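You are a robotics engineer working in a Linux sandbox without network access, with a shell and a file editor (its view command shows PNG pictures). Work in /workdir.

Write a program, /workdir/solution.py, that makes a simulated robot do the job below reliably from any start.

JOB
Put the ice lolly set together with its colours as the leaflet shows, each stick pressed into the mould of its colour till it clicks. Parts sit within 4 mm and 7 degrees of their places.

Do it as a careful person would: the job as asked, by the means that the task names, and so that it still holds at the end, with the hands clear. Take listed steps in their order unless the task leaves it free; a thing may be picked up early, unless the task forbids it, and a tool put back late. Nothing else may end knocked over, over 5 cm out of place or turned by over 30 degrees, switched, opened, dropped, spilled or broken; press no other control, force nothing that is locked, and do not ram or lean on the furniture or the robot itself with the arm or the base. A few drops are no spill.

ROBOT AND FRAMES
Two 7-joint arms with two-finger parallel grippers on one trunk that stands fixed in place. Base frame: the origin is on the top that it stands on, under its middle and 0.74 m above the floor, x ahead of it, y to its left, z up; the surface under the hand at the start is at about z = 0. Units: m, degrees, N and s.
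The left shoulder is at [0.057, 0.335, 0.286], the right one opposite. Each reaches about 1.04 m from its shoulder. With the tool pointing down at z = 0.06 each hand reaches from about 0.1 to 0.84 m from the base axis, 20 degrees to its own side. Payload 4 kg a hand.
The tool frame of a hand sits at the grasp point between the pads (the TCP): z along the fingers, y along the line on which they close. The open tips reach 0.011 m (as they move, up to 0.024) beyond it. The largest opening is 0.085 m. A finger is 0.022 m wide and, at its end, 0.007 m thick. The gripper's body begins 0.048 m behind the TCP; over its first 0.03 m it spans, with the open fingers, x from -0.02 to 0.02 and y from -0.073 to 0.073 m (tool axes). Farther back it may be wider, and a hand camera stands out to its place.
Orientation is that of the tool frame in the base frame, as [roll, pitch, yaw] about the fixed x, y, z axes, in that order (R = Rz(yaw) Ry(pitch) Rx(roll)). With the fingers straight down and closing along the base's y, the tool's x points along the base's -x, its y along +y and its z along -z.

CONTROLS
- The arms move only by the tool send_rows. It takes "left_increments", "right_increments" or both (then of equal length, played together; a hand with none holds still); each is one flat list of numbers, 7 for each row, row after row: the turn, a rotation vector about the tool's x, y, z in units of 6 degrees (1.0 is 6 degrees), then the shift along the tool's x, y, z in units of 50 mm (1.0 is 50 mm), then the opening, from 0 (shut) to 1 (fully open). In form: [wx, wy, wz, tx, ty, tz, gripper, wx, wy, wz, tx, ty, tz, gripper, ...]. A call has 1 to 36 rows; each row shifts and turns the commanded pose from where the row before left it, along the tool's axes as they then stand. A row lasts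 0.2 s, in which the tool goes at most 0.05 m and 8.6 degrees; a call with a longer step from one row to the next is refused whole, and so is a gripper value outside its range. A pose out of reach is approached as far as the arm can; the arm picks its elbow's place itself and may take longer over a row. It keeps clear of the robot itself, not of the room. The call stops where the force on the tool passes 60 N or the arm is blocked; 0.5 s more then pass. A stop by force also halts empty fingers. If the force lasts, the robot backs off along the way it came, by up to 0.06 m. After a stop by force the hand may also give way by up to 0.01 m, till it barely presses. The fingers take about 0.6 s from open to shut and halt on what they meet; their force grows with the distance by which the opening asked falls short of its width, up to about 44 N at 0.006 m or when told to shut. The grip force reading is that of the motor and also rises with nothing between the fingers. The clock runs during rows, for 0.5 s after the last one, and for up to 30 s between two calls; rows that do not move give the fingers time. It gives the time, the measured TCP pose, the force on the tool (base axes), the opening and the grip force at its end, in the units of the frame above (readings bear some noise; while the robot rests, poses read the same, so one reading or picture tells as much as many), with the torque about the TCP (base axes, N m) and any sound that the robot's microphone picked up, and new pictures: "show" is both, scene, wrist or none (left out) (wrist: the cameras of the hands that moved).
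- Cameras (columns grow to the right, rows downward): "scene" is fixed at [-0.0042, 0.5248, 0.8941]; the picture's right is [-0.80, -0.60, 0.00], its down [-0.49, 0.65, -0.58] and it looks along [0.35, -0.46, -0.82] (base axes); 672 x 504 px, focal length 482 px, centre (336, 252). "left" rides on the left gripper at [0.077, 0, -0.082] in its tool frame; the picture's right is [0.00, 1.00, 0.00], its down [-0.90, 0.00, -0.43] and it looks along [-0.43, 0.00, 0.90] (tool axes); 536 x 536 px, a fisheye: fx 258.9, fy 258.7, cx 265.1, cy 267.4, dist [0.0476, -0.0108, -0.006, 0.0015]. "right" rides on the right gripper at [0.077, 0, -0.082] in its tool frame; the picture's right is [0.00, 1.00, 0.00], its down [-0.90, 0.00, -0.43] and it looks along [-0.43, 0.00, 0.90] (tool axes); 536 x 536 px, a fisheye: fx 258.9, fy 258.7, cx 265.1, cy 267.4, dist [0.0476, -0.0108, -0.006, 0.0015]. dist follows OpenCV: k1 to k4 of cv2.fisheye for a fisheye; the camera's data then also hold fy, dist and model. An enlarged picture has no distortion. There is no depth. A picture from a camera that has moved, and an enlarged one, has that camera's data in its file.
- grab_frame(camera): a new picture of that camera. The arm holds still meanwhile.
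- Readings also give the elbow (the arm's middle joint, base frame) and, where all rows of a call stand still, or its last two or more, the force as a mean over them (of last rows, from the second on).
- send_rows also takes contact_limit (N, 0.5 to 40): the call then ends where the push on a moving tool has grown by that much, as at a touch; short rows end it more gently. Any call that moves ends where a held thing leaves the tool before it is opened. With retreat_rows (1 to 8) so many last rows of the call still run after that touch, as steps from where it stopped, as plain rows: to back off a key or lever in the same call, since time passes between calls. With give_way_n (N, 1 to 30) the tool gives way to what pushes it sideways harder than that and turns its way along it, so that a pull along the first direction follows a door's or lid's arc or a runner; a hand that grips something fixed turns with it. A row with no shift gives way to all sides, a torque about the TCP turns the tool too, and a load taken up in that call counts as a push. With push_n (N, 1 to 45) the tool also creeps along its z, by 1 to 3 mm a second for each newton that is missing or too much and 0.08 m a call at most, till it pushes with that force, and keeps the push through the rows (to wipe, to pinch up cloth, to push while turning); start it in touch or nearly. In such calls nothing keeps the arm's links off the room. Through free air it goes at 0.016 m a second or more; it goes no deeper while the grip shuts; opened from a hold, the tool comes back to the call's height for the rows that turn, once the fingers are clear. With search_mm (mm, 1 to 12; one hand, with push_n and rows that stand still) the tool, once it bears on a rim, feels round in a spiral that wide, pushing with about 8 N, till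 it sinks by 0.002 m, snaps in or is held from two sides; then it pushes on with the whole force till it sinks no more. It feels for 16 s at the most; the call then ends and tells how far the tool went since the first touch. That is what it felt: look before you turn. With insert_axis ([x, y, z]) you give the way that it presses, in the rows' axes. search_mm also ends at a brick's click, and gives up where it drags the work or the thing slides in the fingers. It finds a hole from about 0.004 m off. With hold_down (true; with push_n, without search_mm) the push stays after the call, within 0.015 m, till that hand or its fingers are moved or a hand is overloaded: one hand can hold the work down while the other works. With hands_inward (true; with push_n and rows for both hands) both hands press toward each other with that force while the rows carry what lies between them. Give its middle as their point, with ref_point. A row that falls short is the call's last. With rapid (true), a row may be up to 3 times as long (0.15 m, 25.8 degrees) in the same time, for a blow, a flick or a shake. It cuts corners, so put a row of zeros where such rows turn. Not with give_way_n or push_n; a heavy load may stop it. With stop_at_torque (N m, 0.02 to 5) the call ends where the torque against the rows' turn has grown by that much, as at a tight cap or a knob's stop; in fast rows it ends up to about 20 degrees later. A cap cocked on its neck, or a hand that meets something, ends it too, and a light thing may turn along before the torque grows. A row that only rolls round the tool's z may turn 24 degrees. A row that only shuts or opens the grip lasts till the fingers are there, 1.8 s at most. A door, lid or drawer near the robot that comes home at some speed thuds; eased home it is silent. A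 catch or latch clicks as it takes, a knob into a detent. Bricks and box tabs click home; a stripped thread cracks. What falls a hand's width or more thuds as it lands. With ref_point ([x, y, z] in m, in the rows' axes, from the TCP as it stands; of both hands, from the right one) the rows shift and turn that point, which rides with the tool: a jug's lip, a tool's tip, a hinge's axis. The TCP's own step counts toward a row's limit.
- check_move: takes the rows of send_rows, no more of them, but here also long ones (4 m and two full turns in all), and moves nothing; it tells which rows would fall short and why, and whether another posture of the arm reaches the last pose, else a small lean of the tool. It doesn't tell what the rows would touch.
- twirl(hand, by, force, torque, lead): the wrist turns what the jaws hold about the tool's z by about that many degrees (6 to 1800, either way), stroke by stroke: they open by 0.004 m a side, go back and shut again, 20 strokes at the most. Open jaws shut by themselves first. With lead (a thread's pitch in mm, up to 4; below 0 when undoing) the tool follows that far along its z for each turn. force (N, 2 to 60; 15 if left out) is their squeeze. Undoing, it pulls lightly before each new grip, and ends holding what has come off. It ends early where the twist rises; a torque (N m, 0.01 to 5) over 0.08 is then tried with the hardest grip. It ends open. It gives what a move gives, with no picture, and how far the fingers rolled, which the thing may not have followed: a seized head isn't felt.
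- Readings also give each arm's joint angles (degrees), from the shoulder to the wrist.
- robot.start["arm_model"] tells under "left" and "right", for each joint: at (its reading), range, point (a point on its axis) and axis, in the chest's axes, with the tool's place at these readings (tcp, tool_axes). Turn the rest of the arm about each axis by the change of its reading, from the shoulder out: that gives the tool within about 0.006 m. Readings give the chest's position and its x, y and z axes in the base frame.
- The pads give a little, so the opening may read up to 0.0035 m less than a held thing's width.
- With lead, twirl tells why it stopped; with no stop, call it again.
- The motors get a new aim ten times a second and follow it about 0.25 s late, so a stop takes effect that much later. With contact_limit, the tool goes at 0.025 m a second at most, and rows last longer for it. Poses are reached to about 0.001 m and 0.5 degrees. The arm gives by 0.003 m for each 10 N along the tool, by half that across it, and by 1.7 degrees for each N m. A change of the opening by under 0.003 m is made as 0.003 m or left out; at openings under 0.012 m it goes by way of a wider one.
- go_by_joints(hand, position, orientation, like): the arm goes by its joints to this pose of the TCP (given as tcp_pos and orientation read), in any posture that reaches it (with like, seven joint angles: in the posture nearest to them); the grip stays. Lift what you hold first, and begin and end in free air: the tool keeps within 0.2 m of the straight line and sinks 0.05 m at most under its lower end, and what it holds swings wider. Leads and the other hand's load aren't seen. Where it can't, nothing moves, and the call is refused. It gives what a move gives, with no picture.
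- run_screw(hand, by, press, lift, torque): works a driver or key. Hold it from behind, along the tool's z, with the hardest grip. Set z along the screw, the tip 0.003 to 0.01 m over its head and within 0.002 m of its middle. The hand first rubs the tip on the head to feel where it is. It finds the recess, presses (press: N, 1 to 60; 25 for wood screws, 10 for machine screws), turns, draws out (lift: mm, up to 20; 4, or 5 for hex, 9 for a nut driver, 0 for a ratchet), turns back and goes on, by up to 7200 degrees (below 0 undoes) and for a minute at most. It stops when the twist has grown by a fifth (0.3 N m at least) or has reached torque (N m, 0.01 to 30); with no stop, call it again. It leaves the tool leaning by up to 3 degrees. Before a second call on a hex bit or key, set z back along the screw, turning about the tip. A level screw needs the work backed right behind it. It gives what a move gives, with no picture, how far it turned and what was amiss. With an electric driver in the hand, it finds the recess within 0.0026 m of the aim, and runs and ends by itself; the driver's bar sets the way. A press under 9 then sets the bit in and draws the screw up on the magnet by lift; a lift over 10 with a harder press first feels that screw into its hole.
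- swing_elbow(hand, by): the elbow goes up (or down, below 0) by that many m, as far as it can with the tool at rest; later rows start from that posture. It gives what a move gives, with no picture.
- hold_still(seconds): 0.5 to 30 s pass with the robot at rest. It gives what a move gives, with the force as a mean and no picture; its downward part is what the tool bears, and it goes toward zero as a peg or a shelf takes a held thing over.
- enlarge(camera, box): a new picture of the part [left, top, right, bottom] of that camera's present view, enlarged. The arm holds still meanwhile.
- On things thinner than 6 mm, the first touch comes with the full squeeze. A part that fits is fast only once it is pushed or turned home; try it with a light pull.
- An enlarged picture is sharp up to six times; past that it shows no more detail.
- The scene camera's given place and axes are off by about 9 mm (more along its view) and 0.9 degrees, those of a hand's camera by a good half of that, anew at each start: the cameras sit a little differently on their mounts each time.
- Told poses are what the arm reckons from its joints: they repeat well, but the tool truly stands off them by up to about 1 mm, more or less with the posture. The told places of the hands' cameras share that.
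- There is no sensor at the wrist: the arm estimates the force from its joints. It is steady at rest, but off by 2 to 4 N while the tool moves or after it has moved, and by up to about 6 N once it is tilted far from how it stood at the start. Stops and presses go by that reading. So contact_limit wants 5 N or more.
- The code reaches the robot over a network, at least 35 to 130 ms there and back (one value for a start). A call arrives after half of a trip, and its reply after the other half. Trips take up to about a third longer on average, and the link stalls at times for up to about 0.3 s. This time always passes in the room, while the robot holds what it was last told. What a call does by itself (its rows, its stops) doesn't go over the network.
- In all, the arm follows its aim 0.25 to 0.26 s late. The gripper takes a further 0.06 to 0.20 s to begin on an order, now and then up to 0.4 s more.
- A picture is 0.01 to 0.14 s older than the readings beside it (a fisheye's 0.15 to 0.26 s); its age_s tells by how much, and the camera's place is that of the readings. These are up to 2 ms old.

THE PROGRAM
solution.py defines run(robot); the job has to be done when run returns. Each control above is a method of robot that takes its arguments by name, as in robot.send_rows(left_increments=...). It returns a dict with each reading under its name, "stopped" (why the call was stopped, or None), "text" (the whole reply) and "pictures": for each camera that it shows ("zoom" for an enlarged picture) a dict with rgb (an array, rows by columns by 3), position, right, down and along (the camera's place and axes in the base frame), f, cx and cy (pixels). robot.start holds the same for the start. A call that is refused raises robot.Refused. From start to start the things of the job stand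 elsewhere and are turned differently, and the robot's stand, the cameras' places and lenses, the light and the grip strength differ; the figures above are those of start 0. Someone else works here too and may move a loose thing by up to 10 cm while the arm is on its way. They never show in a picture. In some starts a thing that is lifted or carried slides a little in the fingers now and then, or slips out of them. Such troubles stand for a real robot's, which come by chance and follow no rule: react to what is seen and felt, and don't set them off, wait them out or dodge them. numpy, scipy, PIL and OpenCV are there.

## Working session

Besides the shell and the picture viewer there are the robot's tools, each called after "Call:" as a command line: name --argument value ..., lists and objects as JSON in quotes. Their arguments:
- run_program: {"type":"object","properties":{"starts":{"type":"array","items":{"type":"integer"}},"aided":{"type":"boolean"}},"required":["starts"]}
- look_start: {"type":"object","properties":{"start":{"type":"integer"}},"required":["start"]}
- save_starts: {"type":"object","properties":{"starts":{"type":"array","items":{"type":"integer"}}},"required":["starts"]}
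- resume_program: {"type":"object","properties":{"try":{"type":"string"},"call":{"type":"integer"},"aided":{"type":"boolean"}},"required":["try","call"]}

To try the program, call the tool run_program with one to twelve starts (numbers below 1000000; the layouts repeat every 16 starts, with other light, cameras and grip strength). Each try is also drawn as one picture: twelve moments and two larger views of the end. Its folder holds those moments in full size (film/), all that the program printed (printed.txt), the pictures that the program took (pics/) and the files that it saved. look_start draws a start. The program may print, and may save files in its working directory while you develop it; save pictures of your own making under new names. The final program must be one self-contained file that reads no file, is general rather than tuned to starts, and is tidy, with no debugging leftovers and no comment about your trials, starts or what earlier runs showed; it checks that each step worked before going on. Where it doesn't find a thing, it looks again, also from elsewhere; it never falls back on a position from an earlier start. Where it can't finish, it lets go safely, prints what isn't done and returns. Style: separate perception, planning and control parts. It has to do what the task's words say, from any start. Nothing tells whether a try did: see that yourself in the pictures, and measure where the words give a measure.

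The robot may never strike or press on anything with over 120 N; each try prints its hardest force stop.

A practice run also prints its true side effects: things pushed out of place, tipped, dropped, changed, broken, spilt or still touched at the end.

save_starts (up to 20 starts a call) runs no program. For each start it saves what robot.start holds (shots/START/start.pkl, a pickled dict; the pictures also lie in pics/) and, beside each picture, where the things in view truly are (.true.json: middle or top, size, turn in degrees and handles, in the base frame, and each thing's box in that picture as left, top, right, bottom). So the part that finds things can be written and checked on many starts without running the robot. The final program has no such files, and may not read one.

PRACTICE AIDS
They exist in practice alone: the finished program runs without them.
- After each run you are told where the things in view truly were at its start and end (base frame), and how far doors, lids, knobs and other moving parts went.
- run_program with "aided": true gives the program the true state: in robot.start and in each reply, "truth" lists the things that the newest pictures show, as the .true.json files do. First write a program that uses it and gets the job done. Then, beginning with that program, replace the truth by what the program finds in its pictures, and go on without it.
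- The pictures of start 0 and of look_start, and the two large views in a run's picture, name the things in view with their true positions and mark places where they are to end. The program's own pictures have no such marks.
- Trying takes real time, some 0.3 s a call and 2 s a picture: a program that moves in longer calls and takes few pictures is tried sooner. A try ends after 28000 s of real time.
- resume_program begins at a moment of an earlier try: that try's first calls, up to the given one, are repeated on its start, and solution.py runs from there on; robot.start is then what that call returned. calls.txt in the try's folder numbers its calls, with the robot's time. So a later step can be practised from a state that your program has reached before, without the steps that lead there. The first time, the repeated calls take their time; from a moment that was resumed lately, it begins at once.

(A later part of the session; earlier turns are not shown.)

```bash
cd /workdir && wc -l src/*.py && cat src/p6_job.py
```

```text
   178 src/p1_geometry.py
   202 src/p2_models.py
   604 src/p3_perception.py
    75 src/p4a_kin.py
   356 src/p4b_plan.py
   150 src/p5_control.py
   432 src/p6_job.py
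  1997 total


# ======================================================================================
# The job
# ======================================================================================

# From where the left hand first looks round, and its wrist's roll there; the right one mirrors it.
LOOKOUTS = ((.47, .24, .37, 120), (.45, -.02, .37, 40), (.25, .22, .36, -40), (.22, -.02, .33, -120))
# For each kind of part: how far above its seat it hangs clear, how far above it the tight part of
# the way begins, and how much play it has there.
Fitting = namedtuple('Fitting', 'clear tight play')
FITTINGS = {END: Fitting(.010, .010, .0008), RACK: Fitting(.011, .011, .002),
            MOULD: Fitting(.051, .051, .003), STICK: Fitting(.056, .012, .0015)}
# The forces with which a stick is pressed, till it clicks.
PRESSES = (25, 38)
# Where to feel for a seat: along and across it in units of the play, and turned by degrees.
NUDGES = ((0, 0, 0), (0, 0, 0), (1, 0, 0), (-1, 0, 0), (0, 1, 0), (0, -1, 0), (0, 0, .8), (0, 0, -.8))


class Scout:
    """Moves the hands' cameras about to find things."""

    def __init__(self, body, scene):
        self.body, self.scene, self.planner = body, scene, body.planner
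        self.table = None

    def look_round(self, start):
        """Views of the whole table from high above."""
        body = self.body
        views = [body.view(arm, start['pictures'][hand]) for hand, arm in body.arms.items()]
        for arm in body.arms.values():
            arm.glide(moved(z=max(LOOKOUTS[0][2] - arm.pose[2, 3], 0)) @ arm.pose, .04)
        self.planner.choose_parking(0)
        for hand in ('right', 'left'):
            arm = body.arms[hand]
            for x, y, z, roll in LOOKOUTS:
                place = np.array([x, SIDE[hand] * y, z])
                way = place - self.planner.linkages[hand].shoulder
                yaw = math.degrees(math.atan2(way[1], way[0])) + 180 - SIDE[hand] * roll
                stop = self.planner.best_stop(hand, [pointing_down(place, yaw)])
                if stop:
                    body.go_alone(arm, stop)
                    views.append(body.view(arm))
            body.park(arm)
            views.append(body.view(arm))
        return views

    def look_at(self, point, height=.2, count=2):
        """Views of a point from several sides, by whichever hand is better placed."""
        views = []
        for hand in sorted(SIDE, key=lambda hand: (self.body.arms[hand].load is not None,
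                                                   length(point - self.body.arms[hand].pose[:3, 3]))):
            while len(views) < count:
                stop = self.planner.viewpoint(hand, point, height, [view.pose[:3, 3] for view in views])
                if stop is None:
                    break
                arm = self.body.arms[hand]
                if arm.load is None and arm.width < WIDEST - .005:
                    self.body.go_alone(arm, stop)
                    arm.open(WIDEST)
                self.body.go_alone(arm, stop)
                views.append(self.body.view(arm))
        return views

    def survey(self, start):
        """Finds everything; returns the colours of the six places as the leaflet shows them."""
        scene = self.scene
        views = self.look_round(start)
        scene.find_landmarks(views)
        self.table = table_grid(views)
        for thing in scene.landmarks:
            if thing.lost:
                self.locate(thing, views)
        self.planner.choose_parking(60)
        for part in scene.parts:
            if part.lost:
                scene.find(part, views, scene.SURE)
        for part in scene.parts:
            if part.lost:
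                self.locate(part, views)
        self.table = table_grid(views, boxes_of(scene.parts))
        for _ in range(3):
            order = scene.colour_order(views)
            if order:
                return order
            views = self.look_at(apply(scene.leaflet.pose, KEY_PATCHES.mean(0) - [0, .06, 0]))
        raise Trouble('the colours on the leaflet cannot be made out')

    def locate(self, thing, views):
        """Looks where a thing seems to be, else where least was seen; adds what it sees to the views."""
        scene, points = self.scene, self.table.points
        last = None if thing.pose is None else thing.core
        remoteness = 1.0 if last is None else 1 + (length(points[:, :2] - last[:2]) / .1) ** 2
        for gone in [part for part in scene.parts if part.seated] if thing.seated else [thing]:
            gone.pose = None
        tried = np.zeros(len(points))
        for attempt in range(14):
            if views and thing.has_been_seated and not thing.seated and scene.in_seat(thing, views):
                scene.seat(thing)
                return
            region = {} if last is None or attempt > 8 else dict(centre=last, radius=.16 + .04 * attempt)
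            fit = scene.best_fit(thing, views, anywhere=last is not None or attempt > 1, **region) if views else None
            spot = apply(fit.pose, thing.kind.core) if fit and fit.quality > .2 else None
            seen = spot is not None and exposure(views, spot[None], fit.others)[0]
            least = scene.SURE if seen < 4 else scene.GOOD if seen < 8 or attempt < 6 else scene.FAIR
            if spot is not None and fit.quality > least and seen > .6:
                scene.note(thing, fit.pose)
                return
            if spot is None or seen > 8 or tried[length(points - spot).argmin()] > 1.5:
                boxes = scene.others(thing)
                covered = (STAND + boxes).distances(points + .01 * UP).min(1) < .012
                need = (exposure(views, points + .01 * UP, boxes) + .05 + 2 * tried) * remoteness
                spot = points[np.where(covered & (attempt > 0 or last is None), np.inf, need).argmin()]
            tried += np.exp(-(length(points[:, :2] - spot[:2]) / .08) ** 2)
            views += self.look_at(spot, .24 if thing.kind.cell < .005 else .3)
        raise Missing(f'the {thing.name} is nowhere to be seen')

    def find_lost(self):
        views = []
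        for thing in self.scene.things:
            if thing.lost:
                self.locate(thing, views)

    def inspect(self):
        """Looks at the stand from several sides, to see that all that was put in is still in place."""
        scene = self.scene
        views = [] if scene.anchor.lost else self.look_at(scene.base.core, .28, 3)
        if not views or not scene.follow_stand(views):
            self.locate(scene.anchor, views)
        scene.check_seats([part for part in scene.parts if part is not scene.anchor and part is not scene.base], views)

    def verify(self, view):
        """Makes sure that all things near the camera are still where they were."""
        scene, loads = self.scene, [arm.load for arm in self.body.arms.values()]
        absent = scene.absent([thing for thing in scene.things
                               if thing not in loads and (thing is scene.anchor or not thing.seated)], view)
        for thing in absent:
            thing.lost = True
        if absent:
            raise Trouble(f'the {absent[0].name} is not where it was')


class Handler:
    """Picks parts up, passes them from hand to hand, and puts them in their places."""

    def __init__(self, body, scene, scout):
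        self.body, self.scene, self.scout, self.planner = body, scene, scout, body.planner

    def look(self, arm, thing, spread=PINCHED):
        """Close views of a thing; the hold on what is held and the things round it are checked in them."""
        views = self.body.close_views(arm, thing)
        if arm.load:
            self.check_hold(arm, views, spread)
        self.scout.verify(views[0])
        return views

    def close_in(self, arm, part, grip):
        """Takes the last step to a part and shuts the fingers on it; else backs off."""
        target = part.pose @ grip.pose
        arm.feel(target)
        if difference(arm.pose, target)[0] < .005:
            arm.shut()
            if arm.grips(grip.width):
                return
        arm.open(grip.opening)
        arm.glide(arm.pose @ moved(z=-BACK_OFF))
        raise Trouble(f'the {arm.hand} hand missed the {part.name}')

    def pick(self, part, visit):
        arm, grip, scene = self.body.arms[visit.hand], visit.grip, self.scene
        arm.open(grip.opening)
        self.body.go_alone(arm, visit.stop)
        views = []
        for back in (BACK_OFF / 2, BACK_OFF / 5):
            views += self.look(arm, part)
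            fit = scene.refit(part, views)
            if fit.quality < scene.FAIR:
                part.lost = True
                raise Trouble(f'the {part.name} does not lie as it seemed')
            part.pose = fit.pose
            if not self.planner.visits(arm.hand, part, part.pose, [grip], False)[0]:
                raise Trouble(f'the {part.name} needs another grip')
            arm.settle(part.pose @ grip.pose @ moved(z=-back), .0006)
        self.close_in(arm, part, grip)
        arm.hold(part, part.pose)
        arm.rise(PICK_LIFT)

    def check_hold(self, arm, views, spread):
        """Sees how the part really sits in the fingers."""
        fit = self.scene.held_fit(arm.load, arm.pose, views, spread)
        if fit.quality < self.scene.FAIR:
            raise Trouble(f'it is unclear how the {arm.load.name} sits in the {arm.hand} hand')
        arm.hold(arm.load, fit.pose)

    def hand_over(self, part, handover):
        body, grip = self.body, handover.taking.grip
        taker, giver = body.arms[handover.taking.hand], body.arms[OTHER[handover.taking.hand]]
        body.go_alone(giver, handover.stop)
        taker.open(grip.opening)
        body.go(taker, handover.taking.stop)
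        self.check_hold(giver, body.close_views(giver, part), ASKEW)
        views = []
        for back in (BACK_OFF / 2, BACK_OFF / 5):
            views += body.close_views(taker, part)
            self.check_hold(giver, views, OFFERED)
            if not self.planner.hands_fit(giver.grip, grip, .002):
                raise Trouble(f'the {part.name} has shifted in the {giver.hand} hand')
            taker.settle(part.pose @ grip.pose @ moved(z=-back), .0006)
        self.close_in(taker, part, grip)
        taker.hold(part, part.pose)
        giver.open(giver.width + HANDOVER_SLACK)
        giver.glide(giver.pose @ moved(z=-BACK_OFF))
        self.check_hold(taker, body.close_views(taker, part), PINCHED)

    def see_stand(self, views):
        if not self.scene.follow_stand(views):
            self.scene.anchor.lost = True
            raise Trouble(f'the {self.scene.anchor.name} is not where it was')

    def see_seat(self, part, views):
        """Where a part belongs, by the stand or by its own mould."""
        scene = self.scene
        mouth = part.kind is STICK and scene.mouth(part.colour, views, scene.SURE)
        if not mouth and part is not scene.rack:
            self.see_stand(views)
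            mouth = part.kind is STICK and scene.mouth(part.colour, views, scene.FAIR)
        seat = scene.base.pose @ part.seat
        if mouth:
            seat[:2, 3] = mouth
        return seat

    def aim(self, arm, goal):
        """Looks at the held part and at its seat; returns the goal as it now appears."""
        part = arm.load
        seat = self.see_seat(part, self.look(arm, part))
        goal = nearest_twin(seat, goal)
        if not self.planner.visits(arm.hand, part, goal, [arm.grip], True)[0]:
            raise Trouble(f'the {part.name} cannot go in as it is held')
        return goal

    @staticmethod
    def push_home(arm, goal):
        """Lowers the held part toward its seat, and presses a stick in; says whether it is home."""
        part, fitting = arm.load, FITTINGS[arm.load.kind]

        def gap():
            return part.pose[2, 3] - goal[2, 3]

        arm.heard_click = False
        arm.feel(moved(z=-.004) @ goal @ arm.grip.pose, stride=2 * fitting.play)
        if not arm.heard_click and .003 < gap() < fitting.tight - .004:
            arm.feel(moved(z=-.004 - gap()) @ arm.pose, 10, .002)
        if part.kind is not STICK:
            return gap() < .003
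        entered = gap() < .0035
        for force in PRESSES:
            if entered and not arm.heard_click:
                arm.feel(moved(z=-.045) @ arm.pose, force, .002)
        return entered or arm.heard_click

    def insert(self, arm, goal):
        """Feels for the seat at and round the goal; says whether the held part went home."""
        part, fitting = arm.load, FITTINGS[arm.load.kind]
        for along, across, turn in NUDGES:
            nudged = goal @ moved(along * fitting.play, across * fitting.play) @ turned('z', turn)
            arm.settle(moved(z=fitting.tight + .005) @ nudged @ arm.grip.pose)
            if self.push_home(arm, nudged):
                return True
            arm.rise(goal[2, 3] + fitting.tight + .006 - part.pose[2, 3])
        return False

    def let_go(self, arm):
        arm.open(arm.width + RELEASE_SLACK)
        arm.glide(arm.pose @ moved(z=-BACK_OFF))

    def fit_in(self, part, visit):
        """Puts a held part into its seat and checks it there."""
        arm, goal, scene = self.body.arms[visit.hand], visit.pose, self.scene
        beside = part is scene.rack and self.planner.stop_beside(arm.hand, visit.stop, goal)
        if beside:
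            self.body.go_alone(arm, beside)
            self.see_stand(self.look(arm, scene.base))
        self.body.go_alone(arm, visit.stop)
        goal = self.aim(arm, goal)
        arm.settle(moved(z=FITTINGS[part.kind].clear + .014) @ goal @ arm.grip.pose, .0006)
        goal = self.aim(arm, goal)
        arm.settle(moved(z=FITTINGS[part.kind].clear + .009) @ goal @ arm.grip.pose, .0006)
        if not self.insert(arm, goal):
            arm.rise(goal[2, 3] + PLACE_LIFT - part.pose[2, 3])
            raise Misfit(f'the {part.name} did not go home')
        self.let_go(arm)
        scene.seat(part)
        views = self.body.close_views(arm, part)
        if part is not scene.rack:
            scene.follow_stand(views)
        scene.check_seats([part], views)
        if not part.seated:
            raise Trouble(f'the {part.name} does not sit in its place')

    def lay_down(self, part, visit):
        arm = self.body.arms[visit.hand]
        self.body.go_alone(arm, visit.stop)
        self.look(arm, part, ASKEW)
        arm.settle(moved(z=.012) @ visit.pose @ arm.grip.pose, .001)
        arm.feel(moved(z=-.002) @ visit.pose @ arm.grip.pose, stride=.002)
        self.let_go(arm)
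        part.pose = visit.pose

    def shed(self, arm):
        """Sets the held part down on bare table by feel, however it may sit in the fingers."""
        part, stop = arm.load, self.planner.shedding_stop(arm.hand, self.scout.table)
        self.body.go_alone(arm, stop)
        arm.feel(moved(z=.002 - gripper(arm.width).lowest(arm.pose[None])[0]) @ arm.pose, stride=.005)
        self.let_go(arm)
        part.lost = True


class Job:
    """Builds the set in the leaflet's order."""

    def __init__(self, robot):
        self.robot, self.scene = robot, Scene()
        self.body = Body(robot, self.scene.things)
        self.planner = self.body.planner
        self.scout = Scout(self.body, self.scene)
        self.handler = Handler(self.body, self.scene, self.scout)

    def bring(self, part, goals, put):
        """Works step by step, planning anew each time; says whether `put` has left the part at a goal."""
        shunned, troubles = [], Counter()
        while troubles.total() < 12:
            plan = None
            try:
                self.scout.find_lost()
                if part.seated:
                    return True
                plan = self.planner.transfer(part, goals(), shunned)
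                if plan is None or troubles[Misfit] == 2:
                    return False
                if plan.picking:
                    self.handler.pick(part, plan.picking)
                elif plan.handover:
                    self.handler.hand_over(part, plan.handover)
                else:
                    put(part, plan.placing)
                    return True
            except (Dropped, Missing):
                raise
            except Trouble as trouble:
                print(f'Trying again: {trouble}.')
                troubles[type(trouble)] += 1
                if plan and plan.picking:
                    shunned.append(plan.picking)
                if troubles.total() % 3 == 0:
                    self.start_afresh(part)
        raise Trouble(f'the {part.name} keeps going wrong')

    def start_afresh(self, part):
        """Empties the hands, and forgets where exactly a part is."""
        self.empty_hands()
        part.lost = True

    def seats(self, part):
        return [self.scene.base.pose @ part.seat @ twin for twin in (np.eye(4), HALF_TURN)]

    def set_aside(self, part):
        """Lays a part on the table, if possible where it can be taken straight to its seat."""
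        def leads_on(place):
            laid = copy.copy(part)
            laid.pose = place
            return self.planner.transfer(laid, self.seats(part))

        def places():
            free = self.planner.free_places(part, self.scout.table)
            return list(filter(leads_on, free)) or free

        return self.bring(part, places, self.handler.lay_down)

    def install(self, part):
        for _ in range(4):
            for loose in self.scene.lying_on_stand():
                if loose is not part:
                    self.set_aside(loose)
            if self.bring(part, lambda: self.seats(part), self.handler.fit_in):
                return
            if not self.set_aside(part):
                self.start_afresh(part)
        raise Trouble(f'there is no way to bring the {part.name} to its place')

    def build(self):
        """Installs part after part; after a mishap and at the end, goes over the stand again."""
        sequence = self.scene.assign_seats(self.scout.survey(self.robot.start))
        patience = 14
        while patience > 0:
            patience -= 1
            try:
                self.empty_hands()
                if any(part.seated for part in sequence):
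                    self.scout.inspect()
                    self.scout.find_lost()
                if all(part.seated for part in sequence):
                    return
                for part in sequence:
                    if not part.seated:
                        self.install(part)
            except Trouble as trouble:
                print(f'Looking everything over: {trouble}.')
                patience -= 0 if isinstance(trouble, Dropped) else 3

    def empty_hands(self):
        for arm in self.body.arms.values():
            if arm.load:
                self.handler.shed(arm)

    def finish(self):
        """Leaves the hands empty and clear of the work."""
        with contextlib.suppress(Trouble):
            self.empty_hands()
        for arm in self.body.arms.values():
            with contextlib.suppress(Trouble):
                self.body.park(arm)


def run(robot):
    job = Job(robot)
    try:
        job.build()
    except Trouble as trouble:
        print(f'Giving up: {trouble}.')
    job.finish()
    missing = [part.name for part in job.scene.parts if not part.seated]
    print(f'Not done: {", ".join(missing)}.' if missing else 'The set is put together.')
```

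```bash
cd /workdir && cat src/p4b_plan.py src/p5_control.py
```

```text
# A tool pose with the posture that reaches it.
Stop = namedtuple('Stop', 'pose joints')
# A way to hold a part: the tool's pose in the part's frame, the part's width between the pads,
# the opening with which the fingers come, and how much less it is liked.
Grip = namedtuple('Grip', 'pose width opening penalty')
# A hand at a part: `pose` is the part's, `stop` is where the hand waits before it goes in.
Visit = namedtuple('Visit', 'cost hand grip pose stop')
# A hand-over: the giver's stop, and the taker's visit to the part that is held there.
Handover = namedtuple('Handover', 'cost stop taking')
# How a part gets to a goal: `picking` and `handover` are None where they are not needed.
Transfer = namedtuple('Transfer', 'cost picking handover placing')

OTHER = {'left': 'right', 'right': 'left'}
SIDE = {'left': 1, 'right': -1}
BACK_OFF, PICK_LIFT, PLACE_LIFT = 0.07, 0.08, 0.12
RELEASE_SLACK, HANDOVER_SLACK = 0.008, 0.016
LINK_RADIUS = 0.052
# By how many degrees each joint strays from its straight way in the search for a way round.
STRAYING = (25, 20, 10, 20, 20, 20, 20)
SHARED_REACH = np.array([.38, 0, 0])


def pointing_down(position, yaw, lean=0.0):
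    return moved(*position) @ turned('z', yaw) @ turned('y', -lean) @ POINTING_DOWN


def sweeping(width, opening):
    """The room that the hand takes while its fingers move between a width and an opening."""
    return gripper(opening).placed(moved(z=finger_reach(width) - finger_reach(opening)))


def backing_off(grip):
    """The tool's poses in the part's frame as it leaves a grip."""
    return np.array([grip.pose @ moved(z=-back) for back in (0, BACK_OFF / 2, BACK_OFF)])


@functools.cache
def grips_of(kind):
    """All the ways to hold a part that leave the hand clear of it."""
    grips = []
    for pinch in kind.pinches:
        across = Z_AXIS if pinch.axis[2] == 0 else X_AXIS
        centred = framed(pinch.point, across, pinch.axis)
        for depth, slack, skew in itertools.product(pinch.depths, (.022, .011), pinch.skews):
            poses = np.array([centred @ turned('y', angle) @ turned('z', flip) @ turned('x', skew)
                              @ moved(z=depth - finger_reach(pinch.width))
                              for angle in range(0, 360, 15) for flip in (0, 180)])
            clear = gripper(pinch.width + .005 + abs(skew) * .0004).clearance(poses, kind.solid) > .001
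            penalty = pinch.penalty + (slack < .02) + (depth < pinch.depths[0]) + abs(skew) / 4
            grips += [Grip(pose, pinch.width, pinch.width + slack, penalty) for pose in poses[clear]]
    return grips


class Planner:
    """Chooses hands, grips, viewpoints and paths among the things as they were last seen."""

    def __init__(self, start, arms, things):
        self.arms, self.things = arms, things
        self.linkages = {hand: Linkage(start, hand) for hand in arms}
        self.parking, self.chance = {}, np.random.default_rng(0)

    def arm_boxes(self, hand, stop=None):
        """An arm at a stop, or as it stands."""
        arm, linkage = self.arms[hand], self.linkages[hand]
        tool, joints = stop or (arm.pose, arm.joints)
        elbow = linkage.forward(joints[None])[0][0]
        chain = [linkage.shoulder, elbow, *apply(tool, np.outer([-linkage.HAND, -.21], UP))]
        boxes = gripper(WIDEST if stop else arm.width).placed(tool)
        for first, last in zip(chain, chain[1:]):
            boxes += Boxes(framed((first + last) / 2, last - first, np.array([.1, 1, .01])),
                           [.047, .047, length(last - first) / 2 + .04])
        return boxes

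    def obstacles(self, but=None):
        return STAND + boxes_of(thing for thing in self.things if thing is not but)

    def with_other_parked(self, hand, but=None):
        return self.obstacles(but) + self.arm_boxes(OTHER[hand], self.parking.get(OTHER[hand]))

    def arm_gaps(self, hand, joints, obstacles):
        """The gap between the obstacles and the arm's links, for each posture."""
        linkage = self.linkages[hand]
        elbows, wrists, tools = linkage.forward(joints)
        flange = tools[:, :3, 3] - .2 * tools[:, :3, 2]
        points = ([linkage.shoulder + share * (elbows - linkage.shoulder) for share in (.45, .65, .85)]
                  + [elbows + share * (wrists - elbows) for share in (0, .25, .5, .75, 1)]
                  + [(wrists + flange) / 2, flange])
        points = np.stack(points, axis=1)
        return np.minimum(obstacles.distances(points).min((1, 2)), points[..., 2].min(1)) - LINK_RADIUS

    def rate(self, hand, strokes, body, obstacles, margin=.002):
        """For strokes of tool poses: their cost, infinite where barred, and their first postures."""
        count, steps = strokes.shape[:2]
        joints, strain = self.linkages[hand].postures(strokes.reshape(-1, 4, 4))
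        joints, strain = joints.reshape(count, steps, -1, 7), strain.reshape(count, steps, -1).max(1)
        strain[np.abs(joints - joints[:, :1])[..., [3, 4, 5, 6]].max((1, 3)) > 50] = np.inf
        strain += np.abs(joints[:, 0] - self.arms[hand].joints).max(-1) / 500
        hand_gaps = np.zeros(count)
        reached = np.flatnonzero(np.isfinite(strain.min(1)))
        tools = strokes[reached].reshape(-1, 4, 4)
        hand_gaps[reached] = np.minimum(body.clearance(tools, obstacles),
                                        2 * body.lowest(tools)).reshape(-1, steps).min(1)
        strain[hand_gaps < margin] = np.inf
        costs, firsts = np.full(count, np.inf), np.zeros((count, 7))
        for swivel in np.argsort(strain, axis=1).T:
            open_ = np.flatnonzero(np.isinf(costs) & np.isfinite(strain[np.arange(count), swivel]))
            if not len(open_):
                break
            postures = joints[open_, :, swivel[open_]]
            gaps = self.arm_gaps(hand, postures.reshape(-1, 7), obstacles).reshape(-1, steps).min(1)
            crowding = 3 * np.exp(-hand_gaps[open_] / .005) + 2 * np.exp(-np.maximum(gaps, 0) / .02)
            costs[open_] = np.where(gaps > .012, strain[open_, swivel[open_]] + crowding, np.inf)
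            firsts[open_] = postures[:, 0]
        return costs, firsts

    def best_stop(self, hand, poses, extra=0.0, obstacles=None):
        """The best of several free-standing tool poses, or None."""
        poses = np.array(poses)
        costs, joints = self.rate(hand, poses[:, None], self.arms[hand].body(),
                                  obstacles or self.with_other_parked(hand), margin=.015)
        best = (costs + extra).argmin()
        return Stop(poses[best], joints[best]) if np.isfinite(costs[best]) else None

    def choose_parking(self, spread):
        """Folds each arm high up before its shoulder, turned outward by as much as there is room."""
        for hand, linkage in self.linkages.items():
            turns = SIDE[hand] * np.linspace(spread, 0, 4)
            poses = [moved(*linkage.shoulder[:2]) @ turned('z', turn) @ pointing_down((.3, 0, .4), 180)
                     for turn in turns]
            self.parking[hand] = self.best_stop(hand, poses, np.arange(4) * .3, self.obstacles())

    def viewpoint(self, hand, point, height, shunned=()):
        """A stop from which the hand's camera sees a point from about a height, away from some places."""
        poses, extra = [], []
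        toward = unit((self.linkages[hand].shoulder - point) * [1, 1, 0])
        for yaw, rise, nearer, aside, lean in itertools.product(
                range(0, 360, 45), (0, .07, .14), (-.08, 0, .08, .16, .24), (-.08, 0, .08), (0, .5)):
            eye = point * [1, 1, 0] + (height + rise) * UP + nearer * toward + aside * np.cross(UP, toward)
            pose = twist([*eye, *lean * np.cross(UP, toward)]) @ pointing_down((0, 0, 0), yaw) @ moved(*-CAMERA_PLACE)
            askance = angle_between(point - eye, pose[:3, :3] @ [-.2, 0, 1])
            if askance < 35 and all(length((eye - place)[:2]) > .09 for place in shunned):
                poses.append(pose)
                extra.append(12 * length(eye - point) + askance / 40 + lean)
        return self.best_stop(hand, poses, np.array(extra)) if poses else None

    def raised(self, hand, stop):
        """Stops above another, in much the same posture."""
        linkage = self.linkages[hand]
        toward = unit((linkage.shoulder - stop.pose[:3, 3]) * [1, 1, 0])
        poses = np.array([moved(*(rise * UP + nearer * toward)) @ stop.pose for rise, nearer
                          in itertools.product((0, .06, .12, .2, .28), (0, .09, -.09)) if rise or nearer])
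        joints, strain = linkage.postures(poses)
        change = np.abs(joints - stop.joints).max(-1)
        costs = np.where(change < 100, strain + change / 30, np.inf)
        return [Stop(pose, postures[cost.argmin()])
                for pose, postures, cost in zip(poses, joints, costs) if np.isfinite(cost.min())]

    def route(self, hand, goal):
        """Stops that lead the arm by its joints to a goal, over or round whatever is in the way.

        The quickest chain of stops is taken, and its legs are made dearer if they prove too tight.
        """
        arm, linkage = self.arms[hand], self.linkages[hand]
        body, ends = arm.body(), (Stop(arm.pose, arm.joints), goal)
        obstacles = self.obstacles(arm.load) + self.arm_boxes(OTHER[hand])

        def gaps(joints, tools):
            return np.minimum.reduce([body.clearance(tools, obstacles), body.lowest(tools),
                                      self.arm_gaps(hand, joints, obstacles)])

        end_gaps = [gaps(end.joints[None], end.pose[None])[0] for end in ends]

        def shortfall(first, last):
            shares = np.linspace(0, 1, 4 + int(np.abs(last.joints - first.joints).max() / 3))[:, None]
            joints = first.joints + shares * (last.joints - first.joints)
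            tools = linkage.forward(joints)[2]
            tools[:, :3, 3] += (1 - shares) * (first.pose[:3, 3] - tools[0, :3, 3])
            wanted = np.min([gap - .003 + .15 * length(tools[:, :3, 3] - end.pose[:3, 3])
                             for gap, end in zip(end_gaps, ends)], axis=0, initial=.025)
            return (wanted - gaps(joints, tools)).max(initial=0)

        strays = np.clip(np.linspace(arm.joints, goal.joints, 120) + self.chance.normal(0, STRAYING, (120, 7)),
                         *(linkage.limits + [15, -15]).T)
        tools = linkage.forward(strays)[2]
        clear = (gaps(strays, tools) > .028) & (body.lowest(tools) > .1)
        stops = [*ends, *self.raised(hand, ends[0]), *self.raised(hand, goal)]
        tolls = np.repeat([8, 30], [len(stops), clear.sum()])
        stops += map(Stop, tools[clear], strays[clear])
        postures = np.array([stop.joints for stop in stops])
        costs = np.abs(postures[:, None] - postures).max(-1) + tolls[:, None] + tolls
        shortfalls = {}
        while len(shortfalls) < 400:
            before, legs, here = dijkstra(costs, indices=1, return_predecessors=True)[1], [], 0
            while here != 1:
                legs.append((here, before[here]))
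                here = before[here]
            leg = next((leg for leg in (legs[-1], *legs) if leg not in shortfalls), None)
            if leg is None:
                if max(map(shortfalls.get, legs)) > .012:
                    break
                return [stop for first, last in legs for stop in self.straightened(hand, stops[first], stops[last])]
            shortfalls[leg] = shortfall(stops[leg[0]], stops[leg[1]])
            if shortfalls[leg] > 0:
                costs[[number for number in leg if number > 1]] += 8
                costs[leg[::-1]] += 100 + 1e5 * shortfalls[leg]
        raise Trouble(f'there is no clear way for the {hand} arm')

    def straightened(self, hand, first, last):
        """The end of a leg, after as many stops along it as keep each piece fairly straight."""
        joints = np.linspace(first.joints, last.joints, 9)
        tools = self.linkages[hand].forward(joints)[2]
        places = tools[:, :3, 3]
        if (length(places - np.linspace(places[0], places[-1], 9)).max() < .15
                and places[:, 2].min() > places[[0, -1], 2].min() - .035):
            return [last]
        middle = Stop(tools[4], joints[4])
        return self.straightened(hand, first, middle) + self.straightened(hand, middle, last)

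    def visits(self, hand, thing, pose, grips, placing):
        """For each grip, the visit by which the hand picks the part at a pose or places it there."""
        tools = pose @ np.array([grip.pose for grip in grips])
        lean = angle_between(tools[:, :3, 2], -UP)
        lift, steepest = (PLACE_LIFT, 47) if placing else (PICK_LIFT, 62)
        along = [tools @ moved(z=-back) for back in (BACK_OFF, BACK_OFF / 2, BACK_OFF / 5)]
        above = [moved(z=rise) @ tools for rise in (lift, lift / 3)]
        strokes = np.stack((above + along if placing else along + above) + [tools], axis=1)
        obstacles = self.with_other_parked(hand, but=thing)
        sizes = [(grip.width, grip.width + RELEASE_SLACK if placing else grip.opening) for grip in grips]
        visits = [None] * len(grips)
        for size in set(sizes):
            chosen = [n for n, other in enumerate(sizes) if other == size and lean[n] < steepest]
            if chosen:
                for n, cost, joints in zip(chosen, *self.rate(hand, strokes[chosen], sweeping(*size), obstacles)):
                    if np.isfinite(cost):
                        cost += (lean[n] / (20 if placing else 30)) ** 2 + grips[n].penalty / 2
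                        visits[n] = Visit(cost, hand, grips[n], pose, Stop(strokes[n, 0], joints))
        return visits

    def stop_beside(self, hand, stop, pose):
        """A stop to the side of another, from which the camera sees past the held rack."""
        return self.best_stop(hand, [moved(*(aside * pose[:3, 1] + rise * UP)) @ stop.pose
                                     for aside in (-.2, .2) for rise in (0, .04)])

    @staticmethod
    def hands_fit(held, taken, margin):
        """Whether one hand can come to its grip on a part, and the other then leave its own."""
        return (sweeping(taken.width, taken.opening).clearance(backing_off(taken), gripper(held.width).placed(held.pose)).min() > margin
                and sweeping(held.width, held.width + HANDOVER_SLACK).clearance(
                    backing_off(held), gripper(taken.width).placed(taken.pose)).min() > margin)

    def handover(self, thing, giver, held, taken):
        """Where a hand that holds a part by one grip can offer it for the other's grip, or None."""
        taker, first, second = OTHER[giver], held.pose[:3, 2], taken.pose[:3, 2]
        if not 55 < angle_between(first, second) < 140 or not self.hands_fit(held, taken, .006):
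            return None
        way_in, way_out = backing_off(taken)[::-1], backing_off(held)
        taking, giving = sweeping(taken.width, taken.opening), sweeping(held.width, held.width + HANDOVER_SLACK)
        between = framed((held.pose[:3, 3] + taken.pose[:3, 3]) / 2, first + second, first - second)
        level = framed((0, 0, 0), -UP, -SIDE[giver] * Y_AXIS) @ inverse(between)
        turns = np.array([turned('z', yaw) @ turned('x', tilt) @ level
                          for yaw in (-50, -25, 0, 25, 50) for tilt in (-15, 0, 15)])
        places = np.array([moved(*place) for place in itertools.product(
            (.26, .38, .5), (-.24, -.12, 0, .12, .24), (.13, .17, .22))])
        poses = (places[:, None] @ turns).reshape(-1, 4, 4)
        obstacles = self.obstacles(but=thing)
        load = thing.kind.solid.placed(inverse(held.pose))
        give, give_joints = self.rate(giver, poses[:, None] @ way_out[::2], giving + load, obstacles, .025)
        poses, give, give_joints = (array[np.isfinite(give)] for array in (poses, give, give_joints))
        if not len(poses):
            return None
        take, take_joints = self.rate(taker, poses[:, None] @ way_in[::2], taking, obstacles, .025)
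        beneath = obstacles.distances(poses[:, :3, 3] * [1, 1, 0]).min(1)
        costs = give + take + 8 * poses[:, 2, 3] + np.exp(-beneath / .05)
        for best in np.argsort(costs)[:min(10, np.isfinite(costs).sum())]:
            stop = Stop(poses[best] @ held.pose, give_joints[best])
            if self.arm_gaps(taker, take_joints[best][None], self.arm_boxes(giver, stop))[0] > .04:
                waiting = Stop(poses[best] @ way_in[0], take_joints[best])
                return Handover(costs[best] / 2 + 2, stop, Visit(0.0, taker, taken, poses[best], waiting))
        return None

    def transfer(self, thing, goals, shunned=()):
        """The best way to bring a part to one of the goal poses, or None."""
        holder = next((arm for arm in self.arms.values() if arm.load is thing), None)
        grips = grips_of(thing.kind) + ([holder.grip] if holder else [])
        placings = {hand: [min(filter(None, visits), key=lambda visit: visit.cost, default=None)
                           for visits in zip(*(self.visits(hand, thing, goal, grips, True) for goal in goals))]
                    for hand in self.arms}
        if holder:
            sources = [(0.0, holder.hand, len(grips) - 1, None)]
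        else:
            sources = [(visit.cost + 2 * sum(hand == bad.hand and difference(visit.grip.pose, bad.grip.pose)[1] < 20
                                             for bad in shunned), hand, number, visit)
                       for hand in self.arms
                       for number, visit in enumerate(self.visits(hand, thing, thing.pose, grips, False)) if visit]
        plans = [Transfer(cost + placings[hand][number].cost, picking, None, placings[hand][number])
                 for cost, hand, number, picking in sources if placings[hand][number]]
        best = min(plans, key=lambda plan: plan.cost, default=None)
        pairs = sorted(((source[0] + placing.cost, source, placing) for source in sources
                        for placing in placings[OTHER[source[1]]] if placing), key=lambda pair: pair[0])
        found = 0
        for cost, (_, hand, number, picking), placing in pairs[:1500]:
            if found == 4 or best and best.cost < cost + 3:
                break
            handover = self.handover(thing, hand, grips[number], placing.grip)
            found += handover is not None
            if handover and (best is None or cost + handover.cost < best.cost):
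                best = Transfer(cost + handover.cost, picking, handover, placing)
        return best

    def clutter(self, table, but):
        """All that is known to stand on the table, and whatever else was seen there."""
        points = table.points[~table.bare]
        return self.obstacles(but) + Boxes([moved(*point) for point in points], np.full((len(points), 3), .01))

    @staticmethod
    def free_spots(table):
        return table.points[table.bare & (length(table.points - SHARED_REACH) < .42)][::3]

    def free_places(self, thing, table):
        """Poses in which a part could be laid aside on bare table, best in reach of both hands."""
        rest, spots = thing.kind.rests[0], self.free_spots(table)
        outline_box = bounding([apply(rest, thing.kind.points)])
        poses = np.array([moved(*spot) @ turned('z', yaw) for spot in spots for yaw in range(0, 360, 45)])
        room = outline_box.clearance(poses, self.clutter(table, thing), .05)
        merit = room - .1 * length(poses[:, :3, 3] - SHARED_REACH) - .03 * length(poses[:, :3, 3] - thing.core)
        places = []
        for best in np.argsort(-merit):
            if room[best] > .015 and all(distance > .08 or angle > 50 for distance, angle in
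                                         (difference(poses[best], place) for place in places)):
                places.append(poses[best])
                if len(places) == 14:
                    break
        return [place @ rest @ twin for place in places for twin in (np.eye(4), HALF_TURN)]

    def shedding_stop(self, hand, table):
        """A stop over bare table from which the held part, lowered, has least far to tip."""
        arm, poses, extra = self.arms[hand], [], []
        body, core = arm.body(), apply(inverse(arm.grip.pose), arm.load.kind.core)
        spots = self.free_spots(table)
        room = np.minimum(self.clutter(table, arm.load).distances(spots + .02 * UP).min(1), .12)
        merit = room - .1 * length(spots - SHARED_REACH)
        for yaw, lean in itertools.product(range(0, 360, 45), (0, -30, 30, -55, 55)):
            pose = pointing_down((0, 0, 0), yaw, lean)
            pose = moved(*-apply(pose, core)[:2], -body.lowest(pose[None])[0]) @ pose
            steady = arm.load.kind.at_rest(pose @ inverse(arm.grip.pose)) is not None
            for best in np.argsort(-merit)[:36:3]:
                poses.append(moved(*spots[best]) @ pose)
                extra.append((0 if steady else 60 * apply(pose, core)[2]) + abs(lean) / 60 - 40 * merit[best])
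        strokes = np.array([moved(z=rise) for rise in (.1, .05, .01)]) @ np.array(poses)[:, None]
        costs, joints = self.rate(hand, strokes, body, self.with_other_parked(hand, but=arm.load), .008)
        best = (costs + extra).argmin()
        if np.isinf(costs[best]):
            raise Trouble(f'there is no room to set the {arm.load.name} down')
        return Stop(strokes[best, 0], joints[best])


# ======================================================================================
# Control
# ======================================================================================

TOUCH, BUMP = 6.0, 14.0


class Arm:
    """One arm with its gripper and camera. `readings` is shared by both arms."""

    def __init__(self, robot, hand, readings):
        self.robot, self.hand, self.readings = robot, hand, readings
        self.mount = Slack(.006, .6)
        self.asked_opening = 1.0
        self.load, self.grip = None, None
        self.heard_click = False

    @property
    def pose(self):
        pose = moved(*self.readings[f'{self.hand}_tcp_pos'])
        pose[:3, :3] = Rotation.from_euler(
            'xyz', self.readings[f'{self.hand}_orientation'], degrees=True).as_matrix()
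        return pose

    @property
    def joints(self):
        return np.array(self.readings[f'{self.hand}_joint angles'])

    @property
    def width(self):
        return min(max(self.readings[f'{self.hand}_gripper_width'], 0.0), WIDEST)

    def body(self):
        """The hand with what it holds, in the tool frame."""
        load = self.load.kind.solid.placed(inverse(self.grip.pose)) if self.load else Boxes()
        return gripper(self.width) + load

    def grips(self, width):
        """Whether the shut fingers stand as far apart as a thing of that width holds them."""
        return max(.0015, width - .006) < self.width < width + .006

    def _note(self, reply):
        self.readings.update({key: value for key, value in reply.items() if key != 'pictures'})
        self.heard_click |= 'snap' in reply['text'] or 'click' in reply['text']
        if self.load:
            self.load.pose = self.pose @ inverse(self.grip.pose)
            if self.width < max(.0015, self.grip.width - .008):
                dropped, self.load, self.grip = self.load, None, None
                dropped.lost = True
                raise Dropped(f'the {dropped.name} slipped out of the {self.hand} hand')
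        return reply

    def _send(self, steps, **options):
        rows = [float(number) for step in steps for number in (*step, self.asked_opening)]
        return self._note(self.robot.send_rows(**{f'{self.hand}_increments': rows}, **options))

    def travel(self, stop, linkage):
        """Goes by the joints to a stop; if that is refused, follows the same way in straight steps."""
        orientation = Rotation.from_matrix(stop.pose[:3, :3]).as_euler('xyz', degrees=True)
        try:
            self._note(self.robot.go_by_joints(hand=self.hand, position=stop.pose[:3, 3].tolist(),
                                               orientation=orientation.tolist(), like=stop.joints.tolist()))
        except self.robot.Refused:
            count = 2 + int(np.abs(stop.joints - self.joints).max() / 15)
            for pose in [*linkage.forward(np.linspace(self.joints, stop.joints, count))[2][1:-1], stop.pose]:
                self.settle(pose, .002)
        if difference(self.pose, stop.pose)[0] > .02:
            raise Trouble(f'the {self.hand} arm was stopped on its way')

    def glide(self, target, stride=0.02, **options):
        """Goes straight to a pose, by a stride and a turn to match in each row."""
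        way = inverse(self.pose) @ target
        turn = rotation_vector(way)
        count = min(36, math.ceil(max(length(way[:3, 3]) / stride, math.degrees(length(turn)) / min(5, 1000 * stride), 1)))
        steps = [(*np.degrees(turn / count) / 6,
                  *Rotation.from_rotvec(-turn * row / count).apply(way[:3, 3]) / count / .05)
                 for row in range(count)]
        return self._send(steps, **options)

    def settle(self, target, tolerance=0.0003):
        """Glides warily to a pose, and again until the readings agree with it."""
        for _ in range(4):
            distance, angle = difference(self.pose, target)
            if distance < tolerance and angle < 1000 * tolerance or self.feel(target, BUMP, .005)['stopped']:
                break
        if difference(self.pose, target)[0] > .004:
            raise Trouble(f'the {self.hand} arm does not get where it should')

    def feel(self, target, force=TOUCH, stride=.004):
        """Glides slowly to a pose, but only till the hand meets a force."""
        return self.glide(target, stride, contact_limit=force)

    def rise(self, height):
        self.glide(moved(z=height) @ self.pose, .012)

    def open(self, width):
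        self.load, self.grip = None, None
        self.asked_opening = min(width / WIDEST, 1.0)
        self._send([np.zeros(6)])

    def shut(self):
        self.asked_opening = 0.0
        self._send([np.zeros(6)] * 2)

    def hold(self, thing, pose):
        """Notes that the fingers hold a thing, which now has that pose."""
        self.load, thing.pose = thing, pose
        self.grip = Grip(inverse(pose) @ self.pose, self.width, self.width, 0)

    def picture(self):
        return self.robot.grab_frame(camera=self.hand)['pictures'][self.hand]

    def enlargement(self, square):
        return self.robot.enlarge(camera=self.hand, box=square)['pictures']['zoom']


class Body:
    """Both arms, each moved along planned ways."""

    def __init__(self, robot, things):
        readings = dict(robot.start)
        self.arms = {hand: Arm(robot, hand, readings) for hand in SIDE}
        self.planner = Planner(robot.start, self.arms, things)

    def go(self, arm, stop):
        if difference(arm.pose, stop.pose)[0] > .002 or np.abs(arm.joints - stop.joints).max() > 10:
            for waypoint in self.planner.route(arm.hand, stop):
                arm.travel(waypoint, self.planner.linkages[arm.hand])

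    def park(self, arm):
        self.go(arm, self.planner.parking[arm.hand])

    def go_alone(self, arm, stop):
        self.park(self.arms[OTHER[arm.hand]])
        self.go(arm, stop)

    def view(self, arm, picture=None):
        blockers = sum(map(self.planner.arm_boxes, self.arms), STAND)
        return View(picture or arm.picture(), arm.mount, blockers)

    def close_views(self, arm, thing):
        """A wide view, and an enlarged one of a thing in it unless that is large enough."""
        wide = self.view(arm)
        square = wide.square_round(apply(thing.pose, thing.kind.points))
        if square[2] - square[0] > 300:
            return [wide]
        wide.enlarged_for = thing
        return [wide, View(arm.enlargement(square), arm.mount, wide.blockers, wide.gains)]
```

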